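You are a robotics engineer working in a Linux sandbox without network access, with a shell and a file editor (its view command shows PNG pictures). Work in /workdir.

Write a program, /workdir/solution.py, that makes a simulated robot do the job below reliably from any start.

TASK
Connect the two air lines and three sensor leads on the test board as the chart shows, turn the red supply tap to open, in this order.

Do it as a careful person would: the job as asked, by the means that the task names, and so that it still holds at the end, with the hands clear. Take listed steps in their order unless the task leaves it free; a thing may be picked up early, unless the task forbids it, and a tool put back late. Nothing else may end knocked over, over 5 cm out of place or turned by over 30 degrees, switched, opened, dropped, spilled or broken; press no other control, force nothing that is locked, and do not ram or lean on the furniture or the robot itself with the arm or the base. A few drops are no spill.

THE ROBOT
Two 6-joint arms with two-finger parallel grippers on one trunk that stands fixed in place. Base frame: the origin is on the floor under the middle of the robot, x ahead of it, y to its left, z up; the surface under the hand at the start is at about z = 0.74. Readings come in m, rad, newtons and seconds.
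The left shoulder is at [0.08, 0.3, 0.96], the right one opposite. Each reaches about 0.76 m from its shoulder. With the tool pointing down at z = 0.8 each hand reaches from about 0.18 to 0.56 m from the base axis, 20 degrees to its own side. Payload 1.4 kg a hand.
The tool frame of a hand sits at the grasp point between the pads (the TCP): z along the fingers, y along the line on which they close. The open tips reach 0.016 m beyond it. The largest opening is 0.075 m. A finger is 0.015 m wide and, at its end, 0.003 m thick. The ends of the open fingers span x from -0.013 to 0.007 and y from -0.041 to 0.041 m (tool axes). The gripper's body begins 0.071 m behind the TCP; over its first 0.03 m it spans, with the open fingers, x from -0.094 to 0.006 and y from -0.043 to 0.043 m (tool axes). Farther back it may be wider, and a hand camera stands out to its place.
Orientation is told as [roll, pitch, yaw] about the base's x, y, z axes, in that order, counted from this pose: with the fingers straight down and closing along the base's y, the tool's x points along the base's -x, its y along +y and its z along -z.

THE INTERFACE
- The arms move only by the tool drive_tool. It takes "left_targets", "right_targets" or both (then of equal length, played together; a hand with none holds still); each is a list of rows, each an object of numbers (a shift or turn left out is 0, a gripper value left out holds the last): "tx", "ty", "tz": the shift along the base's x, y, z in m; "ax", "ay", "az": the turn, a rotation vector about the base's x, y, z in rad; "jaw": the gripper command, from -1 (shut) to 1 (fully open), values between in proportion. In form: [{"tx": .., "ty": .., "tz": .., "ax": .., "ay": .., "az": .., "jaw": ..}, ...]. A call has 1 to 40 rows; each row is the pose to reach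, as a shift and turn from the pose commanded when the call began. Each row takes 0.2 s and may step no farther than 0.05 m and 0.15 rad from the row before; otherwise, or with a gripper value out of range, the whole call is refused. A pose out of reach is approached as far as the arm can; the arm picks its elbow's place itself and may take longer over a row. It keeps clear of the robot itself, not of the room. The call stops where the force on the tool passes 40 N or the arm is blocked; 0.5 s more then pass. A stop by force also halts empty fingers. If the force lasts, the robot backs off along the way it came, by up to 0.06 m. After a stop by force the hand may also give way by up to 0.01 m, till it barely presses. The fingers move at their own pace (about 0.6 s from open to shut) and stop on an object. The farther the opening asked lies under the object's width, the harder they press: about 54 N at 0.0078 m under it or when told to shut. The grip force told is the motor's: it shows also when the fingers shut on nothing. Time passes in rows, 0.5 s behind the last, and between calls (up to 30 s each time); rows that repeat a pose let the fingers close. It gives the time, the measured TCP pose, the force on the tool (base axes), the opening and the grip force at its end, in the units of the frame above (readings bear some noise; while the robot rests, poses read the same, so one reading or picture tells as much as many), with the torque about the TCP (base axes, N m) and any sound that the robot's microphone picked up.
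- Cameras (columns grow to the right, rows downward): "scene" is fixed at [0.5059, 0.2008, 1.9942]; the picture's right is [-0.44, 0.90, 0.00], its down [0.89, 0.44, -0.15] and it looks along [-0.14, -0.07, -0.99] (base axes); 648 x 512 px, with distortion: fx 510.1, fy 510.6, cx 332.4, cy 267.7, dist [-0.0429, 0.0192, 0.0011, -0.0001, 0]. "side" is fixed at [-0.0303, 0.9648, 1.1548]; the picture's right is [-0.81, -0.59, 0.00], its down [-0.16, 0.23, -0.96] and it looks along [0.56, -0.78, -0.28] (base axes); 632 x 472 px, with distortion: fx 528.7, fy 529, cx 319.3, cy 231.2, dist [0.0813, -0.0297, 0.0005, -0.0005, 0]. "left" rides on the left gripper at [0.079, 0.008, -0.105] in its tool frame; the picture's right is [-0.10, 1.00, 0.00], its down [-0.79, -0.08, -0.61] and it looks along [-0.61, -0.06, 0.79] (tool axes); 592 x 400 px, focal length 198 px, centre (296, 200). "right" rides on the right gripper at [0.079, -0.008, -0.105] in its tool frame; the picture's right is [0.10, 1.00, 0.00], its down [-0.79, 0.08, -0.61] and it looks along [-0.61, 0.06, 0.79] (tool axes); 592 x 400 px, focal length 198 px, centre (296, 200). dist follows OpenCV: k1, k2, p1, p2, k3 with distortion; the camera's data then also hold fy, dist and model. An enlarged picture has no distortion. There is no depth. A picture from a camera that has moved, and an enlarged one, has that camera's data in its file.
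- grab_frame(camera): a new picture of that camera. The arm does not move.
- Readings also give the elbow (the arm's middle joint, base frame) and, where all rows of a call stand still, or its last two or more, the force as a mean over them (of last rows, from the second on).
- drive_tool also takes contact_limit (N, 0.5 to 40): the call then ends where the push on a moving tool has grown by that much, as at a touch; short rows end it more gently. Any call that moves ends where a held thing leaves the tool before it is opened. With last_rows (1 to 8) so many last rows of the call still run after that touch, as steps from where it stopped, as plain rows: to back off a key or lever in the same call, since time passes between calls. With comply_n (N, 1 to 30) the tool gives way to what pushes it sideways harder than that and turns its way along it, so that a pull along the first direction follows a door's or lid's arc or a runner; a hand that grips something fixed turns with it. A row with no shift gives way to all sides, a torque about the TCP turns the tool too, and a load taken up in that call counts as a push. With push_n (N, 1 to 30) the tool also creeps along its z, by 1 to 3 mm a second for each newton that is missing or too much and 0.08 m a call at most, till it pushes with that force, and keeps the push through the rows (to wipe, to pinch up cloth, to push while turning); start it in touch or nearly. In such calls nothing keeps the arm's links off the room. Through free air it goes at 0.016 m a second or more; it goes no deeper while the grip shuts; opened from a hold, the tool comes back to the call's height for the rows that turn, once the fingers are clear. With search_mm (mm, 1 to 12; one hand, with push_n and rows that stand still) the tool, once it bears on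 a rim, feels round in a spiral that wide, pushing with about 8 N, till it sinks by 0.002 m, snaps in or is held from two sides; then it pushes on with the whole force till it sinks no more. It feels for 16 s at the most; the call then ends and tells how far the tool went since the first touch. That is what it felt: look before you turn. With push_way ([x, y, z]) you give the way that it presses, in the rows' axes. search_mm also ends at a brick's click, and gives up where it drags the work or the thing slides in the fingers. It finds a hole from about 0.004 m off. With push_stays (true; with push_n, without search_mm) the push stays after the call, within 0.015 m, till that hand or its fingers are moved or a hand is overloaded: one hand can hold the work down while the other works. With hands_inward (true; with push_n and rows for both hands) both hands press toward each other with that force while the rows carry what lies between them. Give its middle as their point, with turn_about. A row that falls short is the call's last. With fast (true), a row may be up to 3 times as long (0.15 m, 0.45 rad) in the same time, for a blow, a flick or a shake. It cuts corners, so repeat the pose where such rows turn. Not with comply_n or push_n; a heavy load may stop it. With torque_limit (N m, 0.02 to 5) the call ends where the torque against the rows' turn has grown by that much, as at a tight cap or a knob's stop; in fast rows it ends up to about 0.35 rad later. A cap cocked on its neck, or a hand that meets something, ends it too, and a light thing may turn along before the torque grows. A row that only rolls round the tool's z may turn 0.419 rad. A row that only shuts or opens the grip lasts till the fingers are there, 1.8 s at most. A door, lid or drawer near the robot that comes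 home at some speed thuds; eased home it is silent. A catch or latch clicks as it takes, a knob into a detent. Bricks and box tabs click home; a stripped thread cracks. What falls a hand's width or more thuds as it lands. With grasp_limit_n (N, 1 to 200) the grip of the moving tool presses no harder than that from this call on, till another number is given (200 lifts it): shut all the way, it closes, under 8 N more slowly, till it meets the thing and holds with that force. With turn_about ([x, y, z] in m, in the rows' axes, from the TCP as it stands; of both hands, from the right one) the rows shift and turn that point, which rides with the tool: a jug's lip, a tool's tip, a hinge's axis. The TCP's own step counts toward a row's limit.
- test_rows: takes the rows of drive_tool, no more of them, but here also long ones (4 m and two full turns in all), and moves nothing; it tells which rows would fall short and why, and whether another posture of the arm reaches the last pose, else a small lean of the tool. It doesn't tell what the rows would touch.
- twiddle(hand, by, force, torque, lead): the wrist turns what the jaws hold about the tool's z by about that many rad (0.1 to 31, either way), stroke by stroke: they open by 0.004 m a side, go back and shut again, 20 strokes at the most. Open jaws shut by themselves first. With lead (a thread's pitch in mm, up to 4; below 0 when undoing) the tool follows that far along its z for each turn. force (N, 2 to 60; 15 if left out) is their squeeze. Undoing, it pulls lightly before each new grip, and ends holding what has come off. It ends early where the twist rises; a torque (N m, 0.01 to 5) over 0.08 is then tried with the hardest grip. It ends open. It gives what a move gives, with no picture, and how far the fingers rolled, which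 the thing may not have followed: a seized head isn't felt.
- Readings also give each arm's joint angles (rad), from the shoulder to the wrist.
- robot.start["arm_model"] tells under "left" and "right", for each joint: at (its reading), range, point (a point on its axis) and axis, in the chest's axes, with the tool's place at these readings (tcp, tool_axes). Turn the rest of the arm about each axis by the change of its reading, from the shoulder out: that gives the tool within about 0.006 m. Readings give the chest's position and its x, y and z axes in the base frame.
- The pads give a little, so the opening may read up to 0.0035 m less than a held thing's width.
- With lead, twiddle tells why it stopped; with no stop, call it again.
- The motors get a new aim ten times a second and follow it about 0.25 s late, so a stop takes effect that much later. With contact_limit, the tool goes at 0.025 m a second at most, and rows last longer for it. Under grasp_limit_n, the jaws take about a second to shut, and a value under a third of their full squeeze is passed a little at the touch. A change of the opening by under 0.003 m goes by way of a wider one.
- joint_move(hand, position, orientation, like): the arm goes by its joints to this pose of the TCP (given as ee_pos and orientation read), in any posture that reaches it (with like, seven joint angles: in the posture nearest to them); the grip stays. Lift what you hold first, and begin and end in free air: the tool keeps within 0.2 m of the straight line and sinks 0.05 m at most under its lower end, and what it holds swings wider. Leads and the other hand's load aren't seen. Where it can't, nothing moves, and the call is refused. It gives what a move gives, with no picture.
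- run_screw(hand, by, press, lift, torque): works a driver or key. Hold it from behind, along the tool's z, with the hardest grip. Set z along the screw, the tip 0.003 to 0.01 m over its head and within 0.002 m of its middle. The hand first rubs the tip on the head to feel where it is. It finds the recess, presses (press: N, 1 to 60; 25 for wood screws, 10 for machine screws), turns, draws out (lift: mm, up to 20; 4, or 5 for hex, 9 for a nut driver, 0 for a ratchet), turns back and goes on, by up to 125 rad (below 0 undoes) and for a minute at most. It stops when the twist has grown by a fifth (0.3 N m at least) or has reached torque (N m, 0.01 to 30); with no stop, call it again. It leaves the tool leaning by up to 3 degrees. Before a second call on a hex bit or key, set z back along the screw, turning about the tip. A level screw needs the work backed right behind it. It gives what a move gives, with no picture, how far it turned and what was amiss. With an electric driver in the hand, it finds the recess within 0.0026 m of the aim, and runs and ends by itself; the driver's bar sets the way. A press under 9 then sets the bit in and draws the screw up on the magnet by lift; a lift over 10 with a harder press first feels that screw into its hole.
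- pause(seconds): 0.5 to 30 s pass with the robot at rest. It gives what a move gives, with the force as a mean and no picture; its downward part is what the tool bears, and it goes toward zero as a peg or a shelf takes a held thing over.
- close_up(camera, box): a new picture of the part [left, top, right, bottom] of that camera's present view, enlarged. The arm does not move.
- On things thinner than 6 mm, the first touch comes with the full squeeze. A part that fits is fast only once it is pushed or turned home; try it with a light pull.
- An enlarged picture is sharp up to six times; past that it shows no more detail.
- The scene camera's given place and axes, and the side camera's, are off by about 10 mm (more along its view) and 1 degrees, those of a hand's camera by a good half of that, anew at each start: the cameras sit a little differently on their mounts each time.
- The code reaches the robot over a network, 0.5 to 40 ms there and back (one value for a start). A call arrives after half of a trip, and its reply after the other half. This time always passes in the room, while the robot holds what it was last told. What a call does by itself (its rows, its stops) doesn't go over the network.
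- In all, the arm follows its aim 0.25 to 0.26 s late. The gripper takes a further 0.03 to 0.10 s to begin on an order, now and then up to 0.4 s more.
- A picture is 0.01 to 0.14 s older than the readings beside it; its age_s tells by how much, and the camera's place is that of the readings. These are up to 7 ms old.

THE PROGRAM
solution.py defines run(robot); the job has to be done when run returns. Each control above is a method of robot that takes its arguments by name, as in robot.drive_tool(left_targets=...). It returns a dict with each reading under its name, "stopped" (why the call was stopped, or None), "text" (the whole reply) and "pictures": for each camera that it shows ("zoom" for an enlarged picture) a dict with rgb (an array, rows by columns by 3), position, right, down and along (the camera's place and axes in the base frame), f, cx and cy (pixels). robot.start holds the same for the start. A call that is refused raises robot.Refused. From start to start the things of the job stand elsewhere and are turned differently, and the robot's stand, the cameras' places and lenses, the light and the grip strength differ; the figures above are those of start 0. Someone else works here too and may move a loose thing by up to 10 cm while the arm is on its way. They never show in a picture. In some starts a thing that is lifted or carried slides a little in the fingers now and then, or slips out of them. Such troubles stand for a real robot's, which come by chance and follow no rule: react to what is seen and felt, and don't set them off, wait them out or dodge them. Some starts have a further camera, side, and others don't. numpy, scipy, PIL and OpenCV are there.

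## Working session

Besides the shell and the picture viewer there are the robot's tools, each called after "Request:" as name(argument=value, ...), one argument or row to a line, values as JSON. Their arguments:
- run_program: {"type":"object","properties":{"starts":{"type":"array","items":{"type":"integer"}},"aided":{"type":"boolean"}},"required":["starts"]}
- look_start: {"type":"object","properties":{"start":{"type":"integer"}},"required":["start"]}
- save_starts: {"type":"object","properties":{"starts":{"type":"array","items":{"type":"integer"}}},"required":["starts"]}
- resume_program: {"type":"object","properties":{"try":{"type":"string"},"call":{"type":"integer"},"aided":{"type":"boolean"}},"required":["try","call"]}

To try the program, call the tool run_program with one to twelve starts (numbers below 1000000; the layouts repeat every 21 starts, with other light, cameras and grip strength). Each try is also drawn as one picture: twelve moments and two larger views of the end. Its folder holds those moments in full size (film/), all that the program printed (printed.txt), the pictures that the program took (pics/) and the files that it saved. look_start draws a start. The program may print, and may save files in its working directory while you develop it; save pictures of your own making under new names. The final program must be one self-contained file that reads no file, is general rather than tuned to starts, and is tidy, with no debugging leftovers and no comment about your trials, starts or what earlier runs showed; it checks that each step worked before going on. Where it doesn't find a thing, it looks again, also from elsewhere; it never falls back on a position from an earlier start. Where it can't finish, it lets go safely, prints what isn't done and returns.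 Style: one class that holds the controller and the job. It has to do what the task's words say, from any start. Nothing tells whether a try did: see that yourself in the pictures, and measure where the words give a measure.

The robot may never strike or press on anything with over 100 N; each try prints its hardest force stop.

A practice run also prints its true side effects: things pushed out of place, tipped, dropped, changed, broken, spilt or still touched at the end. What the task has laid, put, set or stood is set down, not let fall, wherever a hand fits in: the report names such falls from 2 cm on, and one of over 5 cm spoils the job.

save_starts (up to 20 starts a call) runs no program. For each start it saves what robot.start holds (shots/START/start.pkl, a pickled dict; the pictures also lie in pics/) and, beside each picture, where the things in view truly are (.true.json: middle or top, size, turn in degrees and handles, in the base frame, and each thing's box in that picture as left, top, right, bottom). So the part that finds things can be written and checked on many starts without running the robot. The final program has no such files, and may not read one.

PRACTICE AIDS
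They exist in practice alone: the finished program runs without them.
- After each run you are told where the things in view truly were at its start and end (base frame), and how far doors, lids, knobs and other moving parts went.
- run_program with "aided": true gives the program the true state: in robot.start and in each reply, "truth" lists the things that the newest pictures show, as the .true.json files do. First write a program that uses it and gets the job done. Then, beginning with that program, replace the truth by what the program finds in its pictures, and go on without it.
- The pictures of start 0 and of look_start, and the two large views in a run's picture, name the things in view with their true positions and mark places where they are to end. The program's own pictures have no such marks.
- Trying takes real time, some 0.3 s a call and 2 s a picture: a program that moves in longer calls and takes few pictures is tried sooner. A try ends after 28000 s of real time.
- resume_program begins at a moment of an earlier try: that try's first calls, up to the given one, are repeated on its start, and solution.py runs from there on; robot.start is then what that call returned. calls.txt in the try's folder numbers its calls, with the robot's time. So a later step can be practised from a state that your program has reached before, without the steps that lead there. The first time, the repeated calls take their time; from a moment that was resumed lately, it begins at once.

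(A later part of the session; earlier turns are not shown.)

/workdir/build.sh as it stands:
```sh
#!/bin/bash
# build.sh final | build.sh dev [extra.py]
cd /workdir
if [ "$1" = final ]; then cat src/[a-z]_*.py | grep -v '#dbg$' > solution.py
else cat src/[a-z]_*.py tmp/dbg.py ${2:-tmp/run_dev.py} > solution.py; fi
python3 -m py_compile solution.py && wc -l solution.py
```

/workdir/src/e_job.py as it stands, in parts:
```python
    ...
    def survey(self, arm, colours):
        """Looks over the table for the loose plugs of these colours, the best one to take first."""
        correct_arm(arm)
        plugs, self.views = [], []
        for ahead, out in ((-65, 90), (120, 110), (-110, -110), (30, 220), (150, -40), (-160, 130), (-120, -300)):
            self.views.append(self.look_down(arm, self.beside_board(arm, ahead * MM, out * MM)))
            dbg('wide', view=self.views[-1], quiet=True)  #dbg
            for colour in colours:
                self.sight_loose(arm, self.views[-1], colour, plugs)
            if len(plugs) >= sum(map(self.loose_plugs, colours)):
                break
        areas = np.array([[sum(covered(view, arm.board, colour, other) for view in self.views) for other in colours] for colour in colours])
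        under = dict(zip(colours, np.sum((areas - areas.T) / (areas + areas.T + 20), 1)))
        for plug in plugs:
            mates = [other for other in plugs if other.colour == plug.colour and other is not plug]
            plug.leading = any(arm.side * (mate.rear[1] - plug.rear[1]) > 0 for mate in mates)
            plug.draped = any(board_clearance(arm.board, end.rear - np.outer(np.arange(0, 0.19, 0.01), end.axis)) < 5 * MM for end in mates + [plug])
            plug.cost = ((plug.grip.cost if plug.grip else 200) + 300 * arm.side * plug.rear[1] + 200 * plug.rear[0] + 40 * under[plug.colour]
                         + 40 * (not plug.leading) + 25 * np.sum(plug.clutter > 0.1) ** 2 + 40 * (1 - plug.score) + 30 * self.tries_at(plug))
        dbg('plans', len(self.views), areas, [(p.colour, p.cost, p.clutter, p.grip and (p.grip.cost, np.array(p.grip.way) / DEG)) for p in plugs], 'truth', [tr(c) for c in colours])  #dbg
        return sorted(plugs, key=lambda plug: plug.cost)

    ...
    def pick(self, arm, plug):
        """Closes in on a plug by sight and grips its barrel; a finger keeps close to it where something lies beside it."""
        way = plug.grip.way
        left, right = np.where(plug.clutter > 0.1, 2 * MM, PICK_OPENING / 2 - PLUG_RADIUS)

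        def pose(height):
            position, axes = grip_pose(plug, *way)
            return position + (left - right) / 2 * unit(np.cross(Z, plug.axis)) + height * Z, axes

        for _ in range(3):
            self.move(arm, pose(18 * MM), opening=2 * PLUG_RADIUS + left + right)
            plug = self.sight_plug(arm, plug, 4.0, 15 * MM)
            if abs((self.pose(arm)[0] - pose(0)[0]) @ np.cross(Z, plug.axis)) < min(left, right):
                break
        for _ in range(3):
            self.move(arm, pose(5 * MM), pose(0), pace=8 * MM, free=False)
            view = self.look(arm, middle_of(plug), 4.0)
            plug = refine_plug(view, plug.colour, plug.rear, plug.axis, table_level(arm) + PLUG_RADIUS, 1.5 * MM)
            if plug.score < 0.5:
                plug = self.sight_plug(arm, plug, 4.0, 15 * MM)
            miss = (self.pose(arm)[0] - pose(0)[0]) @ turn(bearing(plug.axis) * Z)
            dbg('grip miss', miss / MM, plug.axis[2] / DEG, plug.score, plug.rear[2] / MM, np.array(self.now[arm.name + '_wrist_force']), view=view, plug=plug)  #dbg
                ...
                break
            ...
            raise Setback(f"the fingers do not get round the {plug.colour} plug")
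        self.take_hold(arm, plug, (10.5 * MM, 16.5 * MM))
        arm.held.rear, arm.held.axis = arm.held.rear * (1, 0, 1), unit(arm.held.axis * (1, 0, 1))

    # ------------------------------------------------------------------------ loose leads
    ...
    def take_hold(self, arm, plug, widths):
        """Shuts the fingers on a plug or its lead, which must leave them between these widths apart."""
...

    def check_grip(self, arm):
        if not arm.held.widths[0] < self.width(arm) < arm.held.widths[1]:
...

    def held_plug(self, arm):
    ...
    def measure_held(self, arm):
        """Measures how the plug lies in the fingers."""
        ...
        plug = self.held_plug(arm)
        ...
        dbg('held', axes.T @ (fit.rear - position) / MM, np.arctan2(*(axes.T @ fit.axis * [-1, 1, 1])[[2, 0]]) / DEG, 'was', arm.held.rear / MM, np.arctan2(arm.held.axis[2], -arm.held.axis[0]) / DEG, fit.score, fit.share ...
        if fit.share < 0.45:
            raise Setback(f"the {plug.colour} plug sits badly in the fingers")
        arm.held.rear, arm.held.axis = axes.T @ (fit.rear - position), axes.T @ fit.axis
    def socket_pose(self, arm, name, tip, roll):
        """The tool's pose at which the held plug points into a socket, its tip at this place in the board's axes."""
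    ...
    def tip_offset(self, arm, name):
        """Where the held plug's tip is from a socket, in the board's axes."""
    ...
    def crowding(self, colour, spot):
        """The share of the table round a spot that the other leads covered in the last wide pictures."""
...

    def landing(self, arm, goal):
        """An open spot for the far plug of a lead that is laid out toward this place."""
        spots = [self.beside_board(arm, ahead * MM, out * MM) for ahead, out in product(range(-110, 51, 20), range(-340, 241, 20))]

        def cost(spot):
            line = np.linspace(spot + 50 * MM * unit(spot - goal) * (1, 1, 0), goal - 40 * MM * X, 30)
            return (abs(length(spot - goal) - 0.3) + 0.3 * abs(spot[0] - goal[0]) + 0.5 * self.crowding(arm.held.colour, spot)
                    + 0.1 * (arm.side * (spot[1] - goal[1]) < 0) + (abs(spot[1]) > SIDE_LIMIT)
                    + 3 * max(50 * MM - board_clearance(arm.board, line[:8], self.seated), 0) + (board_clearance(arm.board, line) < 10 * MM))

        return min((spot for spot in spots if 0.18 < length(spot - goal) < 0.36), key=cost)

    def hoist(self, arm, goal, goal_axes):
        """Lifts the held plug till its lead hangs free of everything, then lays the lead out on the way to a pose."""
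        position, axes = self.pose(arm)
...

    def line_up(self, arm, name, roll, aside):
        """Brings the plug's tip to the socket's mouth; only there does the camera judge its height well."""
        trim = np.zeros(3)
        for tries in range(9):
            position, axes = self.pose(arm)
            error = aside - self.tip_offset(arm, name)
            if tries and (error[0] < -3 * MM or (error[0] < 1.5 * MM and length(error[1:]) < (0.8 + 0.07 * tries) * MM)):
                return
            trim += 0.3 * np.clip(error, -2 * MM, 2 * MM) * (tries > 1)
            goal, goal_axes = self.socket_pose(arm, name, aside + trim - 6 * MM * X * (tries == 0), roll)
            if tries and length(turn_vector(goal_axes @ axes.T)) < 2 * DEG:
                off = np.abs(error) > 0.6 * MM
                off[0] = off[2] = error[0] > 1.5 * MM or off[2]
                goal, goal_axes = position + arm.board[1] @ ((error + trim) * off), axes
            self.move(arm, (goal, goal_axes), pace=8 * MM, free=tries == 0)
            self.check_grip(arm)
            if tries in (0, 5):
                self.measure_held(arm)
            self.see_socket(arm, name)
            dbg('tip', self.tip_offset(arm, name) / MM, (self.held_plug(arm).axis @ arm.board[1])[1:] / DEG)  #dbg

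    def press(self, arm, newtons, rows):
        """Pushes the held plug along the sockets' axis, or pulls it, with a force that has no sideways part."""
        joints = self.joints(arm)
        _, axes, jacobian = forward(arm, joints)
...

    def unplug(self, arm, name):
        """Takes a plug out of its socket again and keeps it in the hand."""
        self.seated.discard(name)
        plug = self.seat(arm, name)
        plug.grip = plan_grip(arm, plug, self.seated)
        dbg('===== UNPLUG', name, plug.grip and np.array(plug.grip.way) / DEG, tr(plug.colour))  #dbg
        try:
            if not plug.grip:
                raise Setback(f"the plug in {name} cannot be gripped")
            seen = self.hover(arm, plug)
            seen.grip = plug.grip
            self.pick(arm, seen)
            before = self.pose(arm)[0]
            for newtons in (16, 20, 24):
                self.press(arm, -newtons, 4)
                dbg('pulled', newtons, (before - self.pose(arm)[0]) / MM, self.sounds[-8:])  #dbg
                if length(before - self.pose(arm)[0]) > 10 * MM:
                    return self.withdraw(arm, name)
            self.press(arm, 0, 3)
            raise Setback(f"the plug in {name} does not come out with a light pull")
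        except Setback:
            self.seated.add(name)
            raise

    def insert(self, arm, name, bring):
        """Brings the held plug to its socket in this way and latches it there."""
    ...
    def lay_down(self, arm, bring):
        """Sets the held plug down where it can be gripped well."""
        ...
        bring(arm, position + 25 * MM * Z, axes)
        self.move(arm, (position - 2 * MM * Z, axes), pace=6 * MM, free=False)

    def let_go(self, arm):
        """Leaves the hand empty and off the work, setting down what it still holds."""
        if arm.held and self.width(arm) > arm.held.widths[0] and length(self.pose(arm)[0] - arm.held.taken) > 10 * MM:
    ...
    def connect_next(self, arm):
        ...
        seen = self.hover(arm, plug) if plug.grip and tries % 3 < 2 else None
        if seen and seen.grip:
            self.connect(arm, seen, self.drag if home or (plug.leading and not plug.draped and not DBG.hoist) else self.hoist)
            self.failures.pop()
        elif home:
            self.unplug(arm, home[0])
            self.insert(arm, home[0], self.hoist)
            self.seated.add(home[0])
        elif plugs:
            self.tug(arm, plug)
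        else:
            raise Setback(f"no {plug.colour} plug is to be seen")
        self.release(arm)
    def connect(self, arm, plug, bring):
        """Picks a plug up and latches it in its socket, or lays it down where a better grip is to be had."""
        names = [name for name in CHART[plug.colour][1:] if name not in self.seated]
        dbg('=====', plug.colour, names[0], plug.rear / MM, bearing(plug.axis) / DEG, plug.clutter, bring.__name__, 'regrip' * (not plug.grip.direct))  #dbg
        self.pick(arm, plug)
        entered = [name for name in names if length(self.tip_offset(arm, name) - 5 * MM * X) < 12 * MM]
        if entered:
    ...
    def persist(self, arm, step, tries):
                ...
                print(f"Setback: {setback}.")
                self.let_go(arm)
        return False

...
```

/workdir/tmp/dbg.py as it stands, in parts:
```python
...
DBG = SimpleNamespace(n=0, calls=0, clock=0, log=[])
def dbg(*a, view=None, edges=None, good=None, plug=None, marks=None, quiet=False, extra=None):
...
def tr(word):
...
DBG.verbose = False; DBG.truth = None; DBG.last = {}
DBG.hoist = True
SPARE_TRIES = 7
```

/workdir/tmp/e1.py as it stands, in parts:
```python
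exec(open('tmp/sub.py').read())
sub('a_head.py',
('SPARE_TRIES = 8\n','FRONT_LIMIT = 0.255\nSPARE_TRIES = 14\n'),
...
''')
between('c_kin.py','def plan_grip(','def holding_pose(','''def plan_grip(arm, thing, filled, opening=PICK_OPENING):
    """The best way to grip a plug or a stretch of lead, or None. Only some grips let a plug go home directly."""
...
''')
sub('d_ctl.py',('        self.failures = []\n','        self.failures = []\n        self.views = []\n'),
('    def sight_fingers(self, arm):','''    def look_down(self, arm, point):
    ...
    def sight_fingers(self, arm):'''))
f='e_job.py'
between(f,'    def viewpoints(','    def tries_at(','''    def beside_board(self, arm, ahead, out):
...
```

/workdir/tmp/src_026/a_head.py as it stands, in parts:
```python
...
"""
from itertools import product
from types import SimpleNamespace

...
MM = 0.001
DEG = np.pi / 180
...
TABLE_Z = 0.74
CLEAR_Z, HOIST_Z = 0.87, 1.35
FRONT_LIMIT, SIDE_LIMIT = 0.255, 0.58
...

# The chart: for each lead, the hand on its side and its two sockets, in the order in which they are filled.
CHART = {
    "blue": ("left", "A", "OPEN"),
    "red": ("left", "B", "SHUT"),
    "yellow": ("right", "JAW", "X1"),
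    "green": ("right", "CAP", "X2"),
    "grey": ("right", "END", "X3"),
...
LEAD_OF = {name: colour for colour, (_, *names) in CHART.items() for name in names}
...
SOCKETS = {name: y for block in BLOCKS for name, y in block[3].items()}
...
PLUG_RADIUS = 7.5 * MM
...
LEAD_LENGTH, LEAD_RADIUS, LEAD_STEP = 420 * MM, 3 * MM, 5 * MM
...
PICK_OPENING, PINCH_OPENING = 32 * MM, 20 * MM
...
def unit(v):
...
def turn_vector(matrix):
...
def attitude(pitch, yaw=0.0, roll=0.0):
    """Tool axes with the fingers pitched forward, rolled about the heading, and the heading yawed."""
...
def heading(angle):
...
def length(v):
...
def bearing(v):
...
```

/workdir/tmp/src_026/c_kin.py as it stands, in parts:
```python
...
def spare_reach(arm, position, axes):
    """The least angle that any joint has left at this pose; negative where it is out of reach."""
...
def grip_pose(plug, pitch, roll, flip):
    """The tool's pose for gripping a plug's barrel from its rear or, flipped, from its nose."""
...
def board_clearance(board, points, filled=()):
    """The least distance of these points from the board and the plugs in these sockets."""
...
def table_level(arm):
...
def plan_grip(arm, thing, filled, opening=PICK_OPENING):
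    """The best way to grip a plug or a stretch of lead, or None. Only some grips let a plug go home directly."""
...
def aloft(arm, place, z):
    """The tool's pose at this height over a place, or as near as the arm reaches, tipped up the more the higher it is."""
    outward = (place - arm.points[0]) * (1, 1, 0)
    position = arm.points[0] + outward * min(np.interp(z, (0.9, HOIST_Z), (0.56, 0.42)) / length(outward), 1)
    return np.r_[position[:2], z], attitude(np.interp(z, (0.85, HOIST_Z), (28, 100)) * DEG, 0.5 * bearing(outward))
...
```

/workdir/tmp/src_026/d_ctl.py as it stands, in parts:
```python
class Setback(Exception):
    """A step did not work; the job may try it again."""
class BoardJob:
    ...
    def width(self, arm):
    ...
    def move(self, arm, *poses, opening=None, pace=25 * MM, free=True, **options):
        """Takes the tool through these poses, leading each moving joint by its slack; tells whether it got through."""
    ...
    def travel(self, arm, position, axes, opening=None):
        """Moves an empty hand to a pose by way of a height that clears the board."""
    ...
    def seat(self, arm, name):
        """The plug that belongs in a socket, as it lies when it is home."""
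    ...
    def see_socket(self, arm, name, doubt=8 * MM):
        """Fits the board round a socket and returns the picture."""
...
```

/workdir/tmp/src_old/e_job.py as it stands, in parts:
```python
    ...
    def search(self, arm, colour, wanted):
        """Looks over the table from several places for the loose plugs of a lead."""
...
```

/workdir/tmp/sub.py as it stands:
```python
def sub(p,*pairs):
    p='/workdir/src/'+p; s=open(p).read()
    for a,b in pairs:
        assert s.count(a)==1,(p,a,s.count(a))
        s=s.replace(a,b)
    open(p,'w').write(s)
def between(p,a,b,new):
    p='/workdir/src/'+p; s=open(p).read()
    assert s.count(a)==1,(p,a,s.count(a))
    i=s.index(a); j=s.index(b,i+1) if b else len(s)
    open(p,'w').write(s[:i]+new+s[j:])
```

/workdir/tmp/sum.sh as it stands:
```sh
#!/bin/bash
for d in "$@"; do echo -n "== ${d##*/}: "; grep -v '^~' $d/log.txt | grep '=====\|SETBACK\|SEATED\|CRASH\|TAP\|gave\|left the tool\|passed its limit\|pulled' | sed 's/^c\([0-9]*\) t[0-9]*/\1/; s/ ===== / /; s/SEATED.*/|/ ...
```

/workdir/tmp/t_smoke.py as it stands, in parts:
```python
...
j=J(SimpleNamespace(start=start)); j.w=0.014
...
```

```bash
cd /workdir; cat > tmp/land.py <<'EOF'
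import sys,re,numpy as np
for d in sys.argv[1:]:
    L=[l.lstrip('~').split(' ',2) for l in open(d+'/log.txt') if l.count(' ')>2]
    def plugs(s): return [tuple(map(int,m)) for m in re.findall(r'\((-?\d+) (-?\d+) (-?\d+) (-?\d+)\)',s)]
    for i,(c,t,s) in enumerate(L):
        if s.startswith('hoist'):
            h=[x[2] for x in L[:i] if x[2].startswith('=====')][-1]
            head=h.split()[1:3]
            car=[x[2] for x in L[i:i+14] if x[2].startswith('carried')][:3]
            after=[x[2] for x in L[i:i+60] if x[2].startswith('snap')][:1]
            def free(s):
                P=plugs(s)
                return '%d,%d,%d|%d'%min(P,key=lambda p:p[2]) if len(P)==2 else '?'
            pl=[x[2] for x in L[:i] if x[2].startswith('plans')][-1]
            m=re.search(r'\[(\d+) (-?\d+) \d+\] (-?[\d.]+)',h); side=''
            if m:
                x,y,a=map(float,m.groups()); P=plugs(pl[pl.index('truth'):])
                k=int(np.argmin([np.hypot(p[0]-x,p[1]-y) for p in P]))
                if len(P)%2==0:
                    q=P[k^1]; a=np.radians(a); v=np.array([q[0]-x,q[1]-y])
                    side='own %d,%d|%d mate fwd %d left %d ang %d'%(x,y,np.degrees(a),v@[np.cos(a),np.sin(a)],v@[-np.sin(a),np.cos(a)],q[3])
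            print(d[-7:],*head,side,s[6:s.index(']')-3]+']',*[free(x) for x in car[1:]+after],sep='  ')
EOF
python3 tmp/land.py runs/026_start*; ls runs/026_start4 | grep -v '^d[0-9]'
```

```text
_start1  red  B  own 494,498|27 mate fwd 17 left 42 ang 21  [358 429 ]  295,421,853|173  392,249,748|22  394,249,748|26
_start1  blue  A  own 539,410|-57 mate fwd 5 left -14 ang 123  [398 489 ]  331,459,854|24  349,316,751|231  331,322,751|262
_start1  yellow  JAW  own 442,-306|20 mate fwd 5 left -44 ang 19  [370 -447 ]  336,-463,839|172  354,-382,748|-56  354,-382,748|-56
_start1  grey  END  own 409,-494|-1 mate fwd 3 left -46 ang -2  [390 -487 ]  357,-493,840|171  331,-376,748|-51  332,-375,748|-51
_start1  green  CAP  own 591,-371|29 mate fwd 5 left -43 ang 28  [391 -387 ]  360,-389,834|175  346,-295,748|-54  345,-296,748|-51
start14  blue  A  own 514,504|-12 mate fwd 33 left 44 ang -14  [329 579 ]  300,579,849|194  299,470,748|63  301,468,748|68
start14  red  B  own 373,520|-10 mate fwd 7 left 128 ang 22  [349 539 ]  317,541,853|192  307,428,748|59  308,427,748|56
start14  green  CAP  own 575,-295|0 mate fwd 3 left -55 ang 0  [387 -282 ]  351,-295,838|182  356,-205,748|-51  355,-205,748|-51
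start14  yellow  JAW  own 547,-180|-32 mate fwd 12 left 39 ang -34  [385 -342 ]  359,-327,835|215  325,10,748|50  368,42,748|52
start14  grey  END  own 604,-449|17 mate fwd 10 left -20 ang 29  [384 -383 ]  347,-375,837|177  360,-312,748|-53  360,-312,748|-52
start15  red  B  own 437,638|-8 mate fwd 2 left 41 ang -9  [437 574 ]  373,577,844|186  341,409,748|49  343,406,748|55
start15  blue  A  own 597,498|33 mate fwd -1 left 56 ang 32  [396 574 ]  344,598,842|204  322,486,748|66  323,485,748|75
start15  green  CAP  own 565,-226|-25 mate fwd 6 left -47 ang -25  [415 -271 ]  381,-268,838|186  363,-185,748|-48  363,-185,748|-47
start15  grey  END  own 490,-358|-22 mate fwd 21 left -10 ang -11  [395 -392 ]  345,-396,842|175  361,-301,748|-51
start15  grey  END  own 398,-209|-15 mate fwd -12 left -98 ang -38  [395 -392 ]  355,-378,847|173  342,-289,748|-49
start15  grey  END  own 362,-213|-10 mate fwd -7 left -80 ang -31  [395 -392 ]  368,-403,843|187  349,-286,748|-50
start15  grey  END  own 392,-182|-14 mate fwd -15 left -111 ang -42  [395 -392 ]  358,-393,841|181  363,-301,748|-48  362,-302,748|-45
start15  yellow  JAW  own 584,-177|-25 mate fwd 11 left 59 ang -29  [395 -352 ]  361,-331,840|189  201,-225,687|-50  203,-215,682|-56
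start15  UNPLUG  JAW    [395 -352 ]  357,-354,853|198  328,-292,748|-54  255,-285,748|242
start19  red  B  own 606,540|42 mate fwd 26 left 36 ang 42  [367 426 ]  334,440,851|198  321,331,748|57  322,330,748|63
start19  blue  A  own 478,431|-74 mate fwd 10 left 73 ang -72  [365 466 ]  340,480,846|183  323,367,748|55  326,366,748|61
start19  green  CAP  own 377,-322|-2 mate fwd 20 left -46 ang -3  [375 -390 ]  364,-385,845|175  349,-306,748|-54  348,-307,748|-52
start19  yellow  JAW  own 619,-259|-2 mate fwd 19 left 54 ang -2  [375 -430 ]  325,-428,839|206  331,-349,749|114  331,-349,751|109
start19  grey  END  own 592,-522|16 mate fwd 23 left -46 ang 16  [375 -491 ]  350,-433,748|-53
start19  grey  END  own 585,-516|0 mate fwd 45 left -38 ang 5  [375 -491 ]  363,-493,836|166  351,-432,748|-59  350,-433,748|-53
_start3  red  B  own 401,522|0 mate fwd 19 left 40 ang -2  [344 489 ]  291,490,863|188  302,374,748|66  325,361,748|61
_start3  red  B  own 359,392|23 mate fwd -9 left 58 ang 14  [384 489 ]  348,492,859|175  322,363,748|54  325,361,748|61
_start3  blue  A  own 529,459|-4 mate fwd 13 left 40 ang -5  [383 570 ]  344,570,843|190  324,413,748|52  326,412,748|58
_start3  yellow  JAW  own 352,-256|3 mate fwd 29 left -46 ang 3  [368 -399 ]  349,-389,842|176  350,-303,748|-52  350,-303,748|-49
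_start3  green  CAP  own 482,-323|17 mate fwd 25 left -48 ang 17  [368 -339 ]  340,-329,837|180  358,-256,748|-53  358,-256,748|-51
_start3  grey  END  own 506,-507|6 mate fwd 33 left 4 ang 186  [368 -440 ]  360,-424,838|-20  331,-313,748|111  330,-313,748|110
_start4  blue  A  own 376,406|-2 mate fwd 22 left -50 ang -3  [376 542 ]  357,516,849|207  401,233,748|12  422,224,747|14
_start4  UNPLUG  A    [376 522 ]  360,499,844|206  395,288,748|32  418,283,748|39
_start4  UNPLUG  A    [376 522 ]  354,499,854|207  385,293,748|32  412,286,748|40
_start4  UNPLUG  A    [376 522 ]  348,491,852|209  379,303,748|38  411,295,748|46
_start4  red  B  own 508,528|10 mate fwd 22 left 45 ang 10  [376 482 ]  337,496,850|189  320,371,748|56  322,368,748|62
_start4  yellow  JAW  own 410,-228|19 mate fwd 0 left -42 ang 20  [396 -398 ]  355,-406,840|177  348,-310,748|-54  348,-311,748|-51
_start4  green  CAP  own 537,-294|-21 mate fwd -3 left -27 ang 135  [396 -338 ]  345,-328,837|4  343,-214,748|115  341,-213,748|109
_start4  grey  END  own 654,-332|-39 mate fwd 0 left -57 ang -40  [396 -438 ]  357,-485,864|207  351,-360,748|249  351,-360,748|250
_start5  red  B  own 497,583|4 mate fwd 12 left 51 ang 11  [393 496 ]  356,503,850|177  360,400,748|59  363,398,748|64
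_start5  blue  A  own 547,496|-17 mate fwd 18 left 42 ang -18  [432 576 ]  386,580,841|186  373,456,748|54  374,455,748|58
_start5  yellow  JAW  own 547,-184|-6 mate fwd 19 left -47 ang -7  [406 -366 ]  384,-366,836|177  384,-298,752|215  384,-298,752|215
_start5  green  CAP  own 458,-290|-17 mate fwd 20 left -44 ang -17  [424 -286 ]  397,-291,838|186  416,-226,748|-51  416,-226,748|-51
_start5  grey  END  own 629,-340|-5 mate fwd 18 left -42 ang -8  [424 -386 ]  400,-384,833|183  409,-312,748|-67  410,-312,748|-65
_start6  red  B  own 541,458|5 mate fwd 7 left 42 ang 5  [392 436 ]  323,449,852|180  394,234,748|16  405,231,748|19
_start6  blue  A  own 598,384|20 mate fwd 0 left -56 ang 21  [391 497 ]  340,463,847|154  236,169,502|223  261,153,533|255
_start6  green  CAP  own 472,-368|4 mate fwd 19 left -44 ang 5  [380 -390 ]  342,-396,838|177  349,-294,748|-52  349,-295,748|-48
_start6  yellow  JAW  own 594,-270|-16 mate fwd 16 left -44 ang -17  [379 -450 ]  352,-460,836|170  350,-373,748|-62  348,-374,748|-58
_start6  grey  END  own 358,-519|17 mate fwd 23 left -44 ang 17  [379 -490 ]  326,-491,840|164  346,-385,748|-52  346,-385,748|-48
calls.txt
film
film.png
log.txt
pics
printed.txt
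raw.pkl
solution.py
```

```bash
cd /workdir; grep -H -B2 -A4 'left the tool' runs/02*/log.txt | cut -c1-220 | head -80; tmp/sum.sh runs/026_start{15,19,3,6}
```

```text
runs/026_start19/log.txt-~c355 t589 hold 13.3
runs/026_start19/log.txt-c355 t589 hoist [375 -491 747] 0
runs/026_start19/log.txt:c356 t593 TEXT (stopped in row 16 (right hand): the held thing left the tool)
runs/026_start19/log.txt-c356 t593 carried ((609 -511 748 -1) (630 -555 748 5))
runs/026_start19/log.txt-c357 t593<155> width 0
runs/026_start19/log.txt-c357 t593 SETBACK the fingers do not hold the grey lead
runs/026_start19/log.txt-c359 t597   short [-1.2 -15.9 -13.3 -19.0 -2.6 11.1] miss [-7.1 3.2 -13.3]
== 026_start15: 35 B [437 638] -8 H;89 SHUT [349 395] 55;130 A [597 498] 33 [0.25 0.00] H;164 OPEN [334 472] 75;203 |;237 CAP [565 -226] -25 H;274 X2 [363 -178] -47;304 END [490 -358] -22 [0.00 0.35] H;332 SETBACK the grey plug sits badly in the fingers;335 (right hand): the force on the tool passed its limit at 40 N (the readings are from after the stop));347 END [398 -209] -15 H;360 SETBACK the grey plug sits badly in the fingers;375 END [362 -213] -10 H;399 SETBACK the grey plug sits badly in the fingers;414 END [392 -182] -14 H;453 X3 [359 -296] -44;516 JAW [584 -177] -25 H;567 UNPLUG JAW [28.0 0.0 0.0] ((203 -215 682 -56) (433 -46 783 0));575 pulled 16 [91.4 15.4 11.1] snappop;617 X1 [271 -273] -119 [0.00 0.15] drag regrip;637 X1 [319 -267] -89;683 |;710 TAP True; presses: 3 1 1 1 1 1 0 0 0 1 2 1 1 0 1
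== 026_start19: 35 B [606 540 750] 42 H;69 SHUT [300 311] 62;105 A [478 431] -74 H;136 OPEN [302 347] 60;181 |;217 CAP [377 -322] -2 H;258 X2 [332 -297] -51;294 JAW [619 -259] -2 H;324 X1 [314 -338 750] -59;350 END [592 -522] 16 H;356 (right hand): the held thing left the tool);357 SETBACK the fingers do not hold the grey lead;364 END [585 -516] -0 H;396 X3 [335 -430] -54;445 |;472 TAP True; presses: 1 1 1 1 1 1 1 1 0 1 1
== 026_start3: 35 B [401 522] -0 [0.00 0.42] H;48 SETBACK the red plug sits badly in the fingers;65 B [359 392] 23 H;97 SHUT [319 353] 61;146 A [529 459] -4 [0.10 0.04] H;189 OPEN [318 405] 58;233 |;264 JAW [352 -256] 3 H;298 X1 [325 -295] -48;331 CAP [482 -323] 17 H;373 X2 [333 -247] -51;408 END [506 -507] 6 [0.00 0.56] H;438 X3 [308 -300] -69;484 |;511 TAP True; presses: 0 1 1 2 1 1 1 1 1 1 1
== 026_start6: 34 B [541 458] 5 H;68 SHUT [399 230] 20;100 A [598 384] 20 [0.06 0.00] H;175 UNPLUG A [28.0 0.0 0.0] ((436 191 782 0) (261 153 533 255));179 SETBACK the blue plug is not where it was;205 UNPLUG A [28.0 0.0 0.0] ((436 191 782 0) (261 153 533 255));209 SETBACK the blue plug is not where it was;238 UNPLUG A [28.0 0.0 0.0] ((436 191 782 0) (261 153 533 255));242 SETBACK the blue plug is not where it was;272 UNPLUG A [28.0 0.0 0.0] ((436 191 782 0) (261 153 533 255));276 SETBACK the blue plug is not where it was;306 UNPLUG A [28.0 0.0 0.0] ((436 191 782 0) (261 153 533 255));310 SETBACK the blue plug is not where it was;338 UNPLUG A [28.0 0.0 0.0] ((436 191 782 0) (261 153 533 255));342 SETBACK the blue plug is not where it was;372 UNPLUG A [28.0 0.0 0.0] ((436 191 782 0) (261 153 533 255));376 SETBACK the blue plug is not where it was;405 UNPLUG A [28.0 0.0 0.0] ((436 191 782 0) (261 153 533 255));409 SETBACK the blue plug is not where it was;413 |;446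 CAP [472 -368] 4 H;480 X2 [336 -286] -48;513 JAW [594 -270] -16 H;545 X1 [336 -364] -58;582 END [358 -519] 17 H;614 X3 [330 -377] -47;654 |;655 TAP False; presses: 1 1 3 0 0 0 0 0 0 0 0 1 1 1 1 1 1
```

```bash
cd /workdir; cp -r src tmp/src_027; cat > tmp/edit1.py <<'EOF'
exec(open('tmp/sub.py').read())
sub('a_head.py',("from itertools import product\n","from contextlib import suppress\nfrom itertools import product\n"),
 ("# The chart: for each lead, the hand on its side and its two sockets, in the order in which they are filled.","# The chart: for each lead, the hand on its side and its two sockets, in the order in which they are mostly filled."))
sub('d_ctl.py',("        self.views = []\n        self.arms","        self.views = []\n        self.curls = {}\n        self.arms"))
sub('e_job.py',
("""            plug.leading = any(arm.side * (mate.rear[1] - plug.rear[1]) > 0 for mate in mates)
            plug.draped = any(board_clearance(arm.board, end.rear - np.outer(np.arange(0, 0.19, 0.01), end.axis)) < 5 * MM for end in mates + [plug])
            plug.cost = ((plug.grip.cost if plug.grip else 200) + 300 * arm.side * plug.rear[1] + 200 * plug.rear[0] + 40 * under[plug.colour]
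                         + 40 * (not plug.leading) +""",
"""            plug.curl = np.copysign(1, np.cross(plug.axis, mates[0].rear - plug.rear)[2]) if mates else arm.side
            plug.cost = ((plug.grip.cost if plug.grip else 200) + 300 * arm.side * plug.rear[1] + 200 * plug.rear[0] + 40 * under[plug.colour]
                         + DBG.sign * 40 * (plug.curl != arm.side) +"""),
('''"""Looks over the table for the loose plugs of these colours, the best one to take first."""''',
 '''"""Looks over the table for the loose plugs of these colours, the best one to take first.

        A lead keeps its bend. Its curl is +1 where it bends round to the left of a plug and -1 where to the right.
        """'''),
("""        self.take_hold(arm, plug, (10.5 * MM, 16.5 * MM))
        arm.held.rear, arm.held.axis = arm.held.rear * (1, 0, 1), unit(arm.held.axis * (1, 0, 1))
""","""        self.grip_barrel(arm, plug)
"""),
("""    def check_grip(self, arm):""",'''    def grip_barrel(self, arm, plug):
        """Shuts the fingers on a plug, which centres it between them."""
        self.take_hold(arm, plug, (10.5 * MM, 16.5 * MM))
        arm.held.rear, arm.held.axis = arm.held.rear * (1, 0, 1), unit(arm.held.axis * (1, 0, 1))

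    def check_grip(self, arm):'''),
("if fit.share < 0.45:\n            raise Setback(f\"the {plug.colour} plug sits","if fit.share < 0.3:\n            raise Setback(f\"the {plug.colour} plug sits"),
("""        self.move(arm, (position - 2 * MM * Z, axes), pace=6 * MM, free=False)

    def let_go""","""        self.move(arm, (position - 2 * MM * Z, axes), pace=6 * MM, free=False)
        self.press(arm, 0, 2)

    def let_go"""),
("""                self.let_go(arm)
        return False""","""                with suppress(self.robot.Refused):
                    self.let_go(arm)
        return False"""),
)
between('e_job.py','    def landing(','    def hoist(','''    def landing(self, arm, goal):
        """An open spot from which the held lead is laid out toward this place, on the side that it curls to."""
        colour, level = arm.held.colour, table_level(arm)
        places = [goal + np.array([ahead, self.curls[colour] * aside, 0]) * MM for ahead, aside in product(range(-40, 101, 20), range(200, 361, 20))]

        def cost(spot):
            line = np.linspace(spot, goal - 40 * MM * X, 30)
            return (abs(length(spot - goal) - 0.32) + 0.3 * abs(spot[0] - goal[0] - 20 * MM) + (abs(spot[1]) > SIDE_LIMIT)
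                    + 0.3 * self.crowding(colour, line[7] - 30 * MM * X) + (board_clearance(arm.board, line) < 10 * MM)
                    + 3 * max(50 * MM - board_clearance(arm.board, line[:8], self.seated), 0))

        return min((np.r_[aloft(arm, place, level + LEAD_LENGTH)[0][:2], level + PLUG_RADIUS] for place in places), key=cost)

''')
between('e_job.py','    def line_up(','    def press(','''    def line_up(self, arm, name, roll, aside):
        """Brings the plug's tip to the socket's mouth; only there does the camera judge its height well."""
        for tries in range(14):
            position, axes = self.pose(arm)
            error = aside - self.tip_offset(arm, name)
            short, afresh = error[0] > (1.5 + 0.15 * tries) * MM, tries % 5 == 0
            if tries and (error[0] < -3 * MM or (not short and length(error[1:]) < (0.8 + 0.07 * tries) * MM)):
                return
            if afresh:
                trim = np.zeros(3)
            trim += 0.3 * np.clip(error, -2 * MM, 2 * MM) * (tries % 5 > 1)
            goal, goal_axes = self.socket_pose(arm, name, aside + trim - 6 * MM * X * afresh, roll)
            if not afresh and length(turn_vector(goal_axes @ axes.T)) < 2 * DEG:
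                off = np.abs(error) > 0.6 * MM
                off[0] = off[2] = short or off[2]
                goal, goal_axes = position + arm.board[1] @ ((error + trim) * off), axes
            self.move(arm, (goal, goal_axes), pace=8 * MM, free=tries == 0)
            self.check_grip(arm)
            if afresh:
                self.measure_held(arm)
            self.see_socket(arm, name)
            dbg('tip', self.tip_offset(arm, name) / MM, (self.held_plug(arm).axis @ arm.board[1])[1:] / DEG)  #dbg

''')
between('e_job.py','    def unplug(','    def insert(','''    def unplug(self, arm, name):
        """Takes a plug out of its socket again and keeps it in the hand."""
        grip = plan_grip(arm, self.seat(arm, name), self.seated - {name})
        dbg('===== UNPLUG', name, grip and np.array(grip.way) / DEG, tr(LEAD_OF[name]))  #dbg
        if not grip:
            raise Setback(f"the plug in {name} cannot be gripped")
        for height in (45 * MM, 18 * MM):
            position, axes = grip_pose(self.seat(arm, name), *grip.way)
            self.travel(arm, position + height * Z, axes, PICK_OPENING)
            self.see_socket(arm, name, 20 * MM)
        self.move(arm, grip_pose(self.seat(arm, name), *grip.way), pace=8 * MM)
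        self.see_socket(arm, name)
        self.grip_barrel(arm, self.seat(arm, name))
        position, axes = self.pose(arm)
        for pull in (42 * MM, 55 * MM):
            self.move(arm, (position - pull * arm.board[1][:, 0], axes), pace=6 * MM, free=False)
            dbg('pulled', pull / MM, (position - self.pose(arm)[0]) / MM, self.sounds[-8:], self.width(arm) / MM, tr(LEAD_OF[name]))  #dbg
            if length(position - self.pose(arm)[0]) > 20 * MM:
                self.check_grip(arm)
                return self.seated.discard(name)
        self.press(arm, 0, 3)
        raise Setback(f"the plug in {name} does not come out with a light pull")

''')
between('e_job.py','        if seen and seen.grip:','        elif plugs:','''        if seen and seen.grip:
            if not home:
                self.curls[plug.colour] = plug.curl
            self.connect(arm, seen, self.drag if home else self.hoist)
            self.failures.pop()
        elif home:
            self.unplug(arm, home[0])
            self.curls[plug.colour] *= -1
            self.insert(arm, home[0], self.hoist)
            self.seated.add(home[0])
''')
sub('e_job.py',("""        names = [name for name in CHART[plug.colour][1:] if name not in self.seated]
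        dbg('=====', plug.colour, names[0], plug.rear / MM, bearing(plug.axis) / DEG, plug.clutter, bring.__name__,""",
"""        names = [name for name in CHART[plug.colour][1:] if name not in self.seated]
        if self.curls[plug.colour] != arm.side:
            names.sort(key=lambda name: -arm.side * SOCKETS[name])
        dbg('=====', plug.colour, names[0], plug.rear / MM, bearing(plug.axis) / DEG, plug.clutter, 'inward' * int(self.curls[plug.colour] != arm.side), bring.__name__,"""))
EOF
python3 tmp/edit1.py && sed -i 's/^DBG.hoist = True/DBG.sign = -1/' tmp/dbg.py && ./build.sh dev && cat tmp/t_smoke.py
```

```text
1736 solution.py
import pickle,time,sys,os
os.makedirs('/tmp/smoke',exist_ok=True)
src=''.join(open(f'/workdir/src/{f}.py').read() for f in ['a_head','b_vis','c_kin','d_ctl','e_job'])
os.chdir('/tmp/smoke'); exec(compile(src+open('/workdir/tmp/dbg.py').read(),'all','exec')); os.chdir('/workdir')
def dbg(*a,**k): print(*a) if not a[0].startswith(' ') else 0
def dload(path):
    d=pickle.load(open(path,'rb')); v=SimpleNamespace(**d['view']); v.rgb=v.rgb.astype(np.float32); v.masks={}; d['v']=v; return d
start=pickle.load(open('shots/1/start.pkl','rb'))
class J(BoardJob):
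    def joints(s,arm): return arm.aim if arm.aim is not None else BoardJob.joints(s,arm)
    def width(s,arm): return s.w
    def drive(s,arm,aims,opening=None,**o):
        arm.aim=aims[-1]; A=np.array(aims); print('   drive',len(aims),np.round(forward(arm,aims[-1])[0]*1000),'spare %.2f'%min((A-arm.limits[0]).min(),(arm.limits[1]-A).min()),'step %.2f'%np.abs(np.diff(A,axis=0)).max()); 
        if opening is not None: s.w=max(opening,0.014)
        return True
    def look(s,arm,point=None,zoom=1): return s.v
j=J(SimpleNamespace(start=start)); j.w=0.014
for h,col,name,rear,ang,view in (('left','blue','A',(598,383,747),20,'runs/023_start6/d008.pkl'),('left','red','B',(400,560,747),75,'runs/023_start5/d008.pkl'),('right','yellow','JAW',(630,-255,747),-3,'runs/017_start4/d097.pkl'),('right','grey','END',(400,-540,747),-60,'runs/017_start4/d097.pkl')):
    arm=j.arms[h]; j.v=dload(view)['v']; j.views=[j.v]; arm.board=(np.array([0.449,0.165,0.783]),np.eye(3))
    plug=SimpleNamespace(colour=col,rear=np.array(rear)*MM,axis=heading(ang*DEG)); g=plan_grip(arm,plug,set()); print(np.array(g.way)/DEG)
    arm.aim=posture(arm,*grip_pose(plug,*g.way))[0]; j.take_hold(arm,plug,(0.01,0.017)); t=time.time()
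    j.hoist(arm,*j.socket_pose(arm,name,np.array([-28,0,10])*MM,0)); print(time.time()-t)
    j.lay_down(arm,j.hoist)
```

```bash
cd /workdir; python3 - <<'EOF'
s=open('tmp/t_smoke.py').read()
s=s.replace("('right','grey','END',(400,-540,747),-60,'runs/017_start4/d097.pkl')):","('right','grey','END',(400,-540,747),-60,'runs/017_start4/d097.pkl')):\n  for curl in (1,-1):\n    j.curls[col]=curl; nm={'A':'OPEN','B':'SHUT'}.get(name,name) if curl<0 else name; print('-----',nm,curl)")
s=s.replace("j.socket_pose(arm,name,","j.socket_pose(arm,nm,").replace("    j.lay_down(arm,j.hoist)","")
open('tmp/t_smoke.py','w').write(s)
EOF
python3 tmp/t_smoke.py | grep -v '^aloft\|^carried\|^hold'
```

```text
----- A 1
[24.  0.  0.]
   drive 4 [602. 384. 759.] spare 0.61 step 0.00
hoist [357.39 511.   747.5 ] 0.062476333
   drive 71 [ 464.  362. 1370.] spare 0.36 step 0.08
   drive 32 [ 356.  508. 1243.] spare 0.91 step 0.05
   drive 80 [372. 193. 796.] spare 0.68 step 0.06
0.25687384605407715
----- OPEN -1
[24.  0.  0.]
   drive 4 [602. 384. 759.] spare 0.61 step 0.00
hoist [371.31 -63.9  747.5 ] 0.0
   drive 71 [ 464.  362. 1369.] spare 0.36 step 0.08
   drive 55 [ 357.  -47. 1231.] spare 0.78 step 0.05
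   drive 80 [372. 250. 796.] spare 0.65 step 0.06
0.2721884250640869
----- B 1
[28.  0.  0.]
   drive 4 [401. 563. 759.] spare 1.12 step 0.00
hoist [396.17 459.   747.5 ] 0.0
   drive 78 [ 395.  561. 1352.] spare 0.88 step 0.04
   drive 24 [ 393.  456. 1245.] spare 0.95 step 0.03
   drive 80 [372. 142. 796.] spare 0.74 step 0.06
0.25429868698120117
----- SHUT -1
[28.  0.  0.]
   drive 4 [401. 563. 759.] spare 1.12 step 0.00
hoist [396.17 -19.1  747.5 ] 0.0
   drive 78 [ 395.  561. 1351.] spare 0.88 step 0.04
   drive 70 [ 391.  -14. 1234.] spare 0.85 step 0.05
   drive 79 [371. 301. 798.] spare 0.55 step 0.05
0.2864041328430176
----- JAW 1
[28.  0.  0.]
   drive 4 [ 633. -255.  759.] spare 0.52 step 0.00
hoist [289.53 120.69 747.5 ] 0.0
   drive 74 [ 468. -268. 1370.] spare 0.25 step 0.09
   drive 54 [ 279.  101. 1236.] spare 0.63 step 0.04
   drive 75 [ 375. -150.  795.] spare 0.72 step 0.06
0.29358816146850586
----- JAW -1
[28.  0.  0.]
   drive 4 [ 633. -255.  759.] spare 0.52 step 0.00
hoist [ 399.67 -467.5   747.5 ] 0.0
   drive 74 [ 468. -268. 1369.] spare 0.25 step 0.09
   drive 35 [ 397. -464. 1244.] spare 1.03 step 0.05
   drive 80 [ 375. -150.  796.] spare 0.73 step 0.06
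0.2790377140045166
----- END 1
[28.  0.  0.]
   drive 4 [ 401. -542.  759.] spare 1.02 step 0.00
hoist [318.64 103.44 747.5 ] 0.0
   drive 70 [ 404. -547. 1352.] spare 0.96 step 0.04
   drive 76 [ 307.   84. 1234.] spare 0.68 step 0.06
   drive 79 [ 375. -206.  797.] spare 0.63 step 0.05
0.25902509689331055
----- END -1
[28.  0.  0.]
   drive 4 [ 401. -542.  759.] spare 1.02 step 0.00
hoist [ 399.67 -523.8   747.5 ] 0.0
   drive 70 [ 403. -546. 1352.] spare 0.96 step 0.04
   drive 17 [ 400. -522. 1242.] spare 0.98 step 0.02
   drive 80 [ 375. -205.  798.] spare 0.63 step 0.05
0.19760394096374512
```

```bash
cd /workdir; cat > tmp/t_env.py <<'EOF'
exec(open('tmp/t_smoke.py').read().split('for h,col')[0])
for h in ('left','right'):
  arm=j.arms[h]
  for b in (-60,-30,0,30,60):
    row=[]
    for z in (0.87,0.95,1.05,1.15,1.25,1.3,1.35):
        ok=[r for r in np.arange(0.25,0.75,0.01) if spare_reach(arm,np.r_[arm.points[0][:2]+r*heading(b*DEG)[:2],z],attitude(np.interp(z,(0.85,HOIST_Z),(28,100))*DEG,0.5*b*DEG))>0.2]
        row.append('%.2f-%.2f'%(min(ok),max(ok)) if ok else '-')
    print(h,b,row)
EOF
python3 tmp/t_env.py
```

```text
left -60 ['0.25-0.57', '0.25-0.59', '0.25-0.60', '0.25-0.60', '0.25-0.58', '0.25-0.57', '0.25-0.55']
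left -30 ['0.25-0.58', '0.25-0.61', '0.25-0.62', '0.25-0.62', '0.25-0.61', '0.25-0.59', '0.25-0.57']
left 0 ['0.25-0.59', '0.25-0.61', '0.25-0.63', '0.25-0.63', '0.25-0.61', '0.25-0.60', '0.25-0.58']
left 30 ['0.25-0.58', '0.25-0.61', '0.25-0.62', '0.25-0.62', '0.25-0.61', '0.25-0.59', '0.25-0.57']
left 60 ['0.25-0.57', '0.25-0.59', '0.25-0.60', '0.25-0.60', '0.25-0.58', '0.25-0.57', '0.25-0.55']
right -60 ['0.25-0.57', '0.25-0.59', '0.25-0.60', '0.25-0.60', '0.25-0.58', '0.25-0.57', '0.25-0.55']
right -30 ['0.25-0.58', '0.25-0.61', '0.25-0.62', '0.25-0.62', '0.25-0.61', '0.25-0.59', '0.25-0.57']
right 0 ['0.25-0.59', '0.25-0.61', '0.25-0.63', '0.25-0.63', '0.25-0.61', '0.25-0.60', '0.25-0.58']
right 30 ['0.25-0.58', '0.25-0.61', '0.25-0.62', '0.25-0.62', '0.25-0.61', '0.25-0.59', '0.25-0.57']
right 60 ['0.25-0.57', '0.25-0.59', '0.25-0.60', '0.25-0.60', '0.25-0.58', '0.25-0.57', '0.25-0.55']
```

```bash
cd /workdir; cat > tmp/edit2.py <<'EOF'
exec(open('tmp/sub.py').read())
sub('c_kin.py',("min(np.interp(z, (0.9, HOIST_Z), (0.56, 0.42)) / length(outward), 1)","min(HOIST_REACH / length(outward), 1)"))
sub('a_head.py',("CLEAR_Z, HOIST_Z = 0.87, 1.35","CLEAR_Z, HOIST_Z, HOIST_REACH = 0.87, 1.35, 0.53"))
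sub('e_job.py',("0.3 * abs(spot[0] - goal[0] - 20 * MM)","0.6 * abs(spot[0] - goal[0] - 20 * MM)"))
EOF
python3 tmp/edit2.py; python3 tmp/t_smoke.py | grep -v '^aloft\|^carried\|^hold' | grep 'hoist\|---\|drive [0-9][0-9]'; ./build.sh dev
```

```text
----- A 1
hoist [397.39 511.   747.5 ] 0.092734605
   drive 70 [ 590.  382. 1351.] spare 0.36 step 0.08
   drive 38 [ 396.  509. 1241.] spare 0.64 step 0.04
   drive 80 [372. 193. 796.] spare 0.69 step 0.06
----- OPEN -1
hoist [397.39 -71.   747.5 ] 0.0
   drive 70 [ 589.  382. 1351.] spare 0.36 step 0.08
   drive 63 [ 399.  -70. 1238.] spare 0.64 step 0.06
   drive 81 [372. 250. 797.] spare 0.64 step 0.06
----- B 1
hoist [396.17 459.   747.5 ] 0.0
   drive 77 [ 403.  567. 1352.] spare 0.88 step 0.04
   drive 24 [ 393.  456. 1245.] spare 0.96 step 0.03
   drive 80 [372. 141. 797.] spare 0.74 step 0.06
----- SHUT -1
hoist [396.17 -19.1  747.5 ] 0.0
   drive 77 [ 403.  567. 1352.] spare 0.88 step 0.04
   drive 73 [ 398.  -18. 1240.] spare 0.83 step 0.05
   drive 80 [371. 301. 798.] spare 0.55 step 0.05
----- JAW 1
hoist [321.76 160.99 747.5 ] 0.0
   drive 73 [ 594. -258. 1351.] spare 0.25 step 0.09
   drive 64 [ 324.  160. 1239.] spare 0.42 step 0.06
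   drive 80 [ 375. -150.  796.] spare 0.74 step 0.06
----- JAW -1
hoist [ 399.67 -467.5   747.5 ] 0.0
   drive 73 [ 594. -258. 1351.] spare 0.25 step 0.09
   drive 42 [ 397. -464. 1243.] spare 0.65 step 0.04
   drive 80 [ 375. -150.  796.] spare 0.73 step 0.06
----- END 1
hoist [395.16 110.68 747.5 ] 0.0
   drive 70 [ 404. -547. 1352.] spare 0.96 step 0.04
   drive 79 [ 397.  109. 1241.] spare 0.48 step 0.06
   drive 81 [ 375. -205.  797.] spare 0.63 step 0.06
----- END -1
hoist [ 399.67 -523.8   747.5 ] 0.0
   drive 70 [ 404. -546. 1352.] spare 0.96 step 0.04
   drive 17 [ 399. -522. 1242.] spare 0.98 step 0.02
   drive 80 [ 375. -205.  798.] spare 0.63 step 0.05
1736 solution.py
```

```bash
cd /workdir; cat > tmp/edit3.py <<'EOF'
exec(open('tmp/sub.py').read())
between('e_job.py','    def landing(','    def hoist(','''    def landing(self, arm, goal):
        """An open spot from which the held lead is laid out toward this place, on the side that it curls to."""
        colour, corner = arm.held.colour, np.r_[goal[:2], table_level(arm) + PLUG_RADIUS]
        spots = [corner + np.array([ahead, self.curls[colour] * aside, 0]) * MM for ahead, aside in product(range(-20, 101, 20), range(160, 361, 20))]

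        def cost(spot):
            line = np.linspace(spot, goal - 40 * MM * X, 30)
            barred = (abs(spot[1]) > SIDE_LIMIT, length((spot - arm.points[0])[:2]) > HOIST_REACH, board_clearance(arm.board, line) < 10 * MM)
            return (sum(barred) + abs(length(spot - goal) - 0.32) + 0.6 * abs(spot[0] - goal[0] - 20 * MM)
                    + 0.3 * self.crowding(colour, line[7] - 30 * MM * X) + 3 * max(50 * MM - board_clearance(arm.board, line[:8], self.seated), 0))

        return min(spots, key=cost)

''')
EOF
python3 tmp/edit3.py; python3 tmp/t_smoke.py | grep 'hoist\|---'; ./build.sh dev
```

```text
----- A 1
hoist [397.39 511.   747.5 ] 0.092734605
----- OPEN -1
hoist [397.39 -71.   747.5 ] 0.0
----- B 1
hoist [396.17 459.   747.5 ] 0.0
----- SHUT -1
hoist [396.17 -19.1  747.5 ] 0.0
----- JAW 1
hoist [359.67 132.5  747.5 ] 0.0
----- JAW -1
hoist [ 399.67 -467.5   747.5 ] 0.0
----- END 1
hoist [399.67  96.2  747.5 ] 0.0
----- END -1
hoist [ 399.67 -523.8   747.5 ] 0.0
1736 solution.py
```

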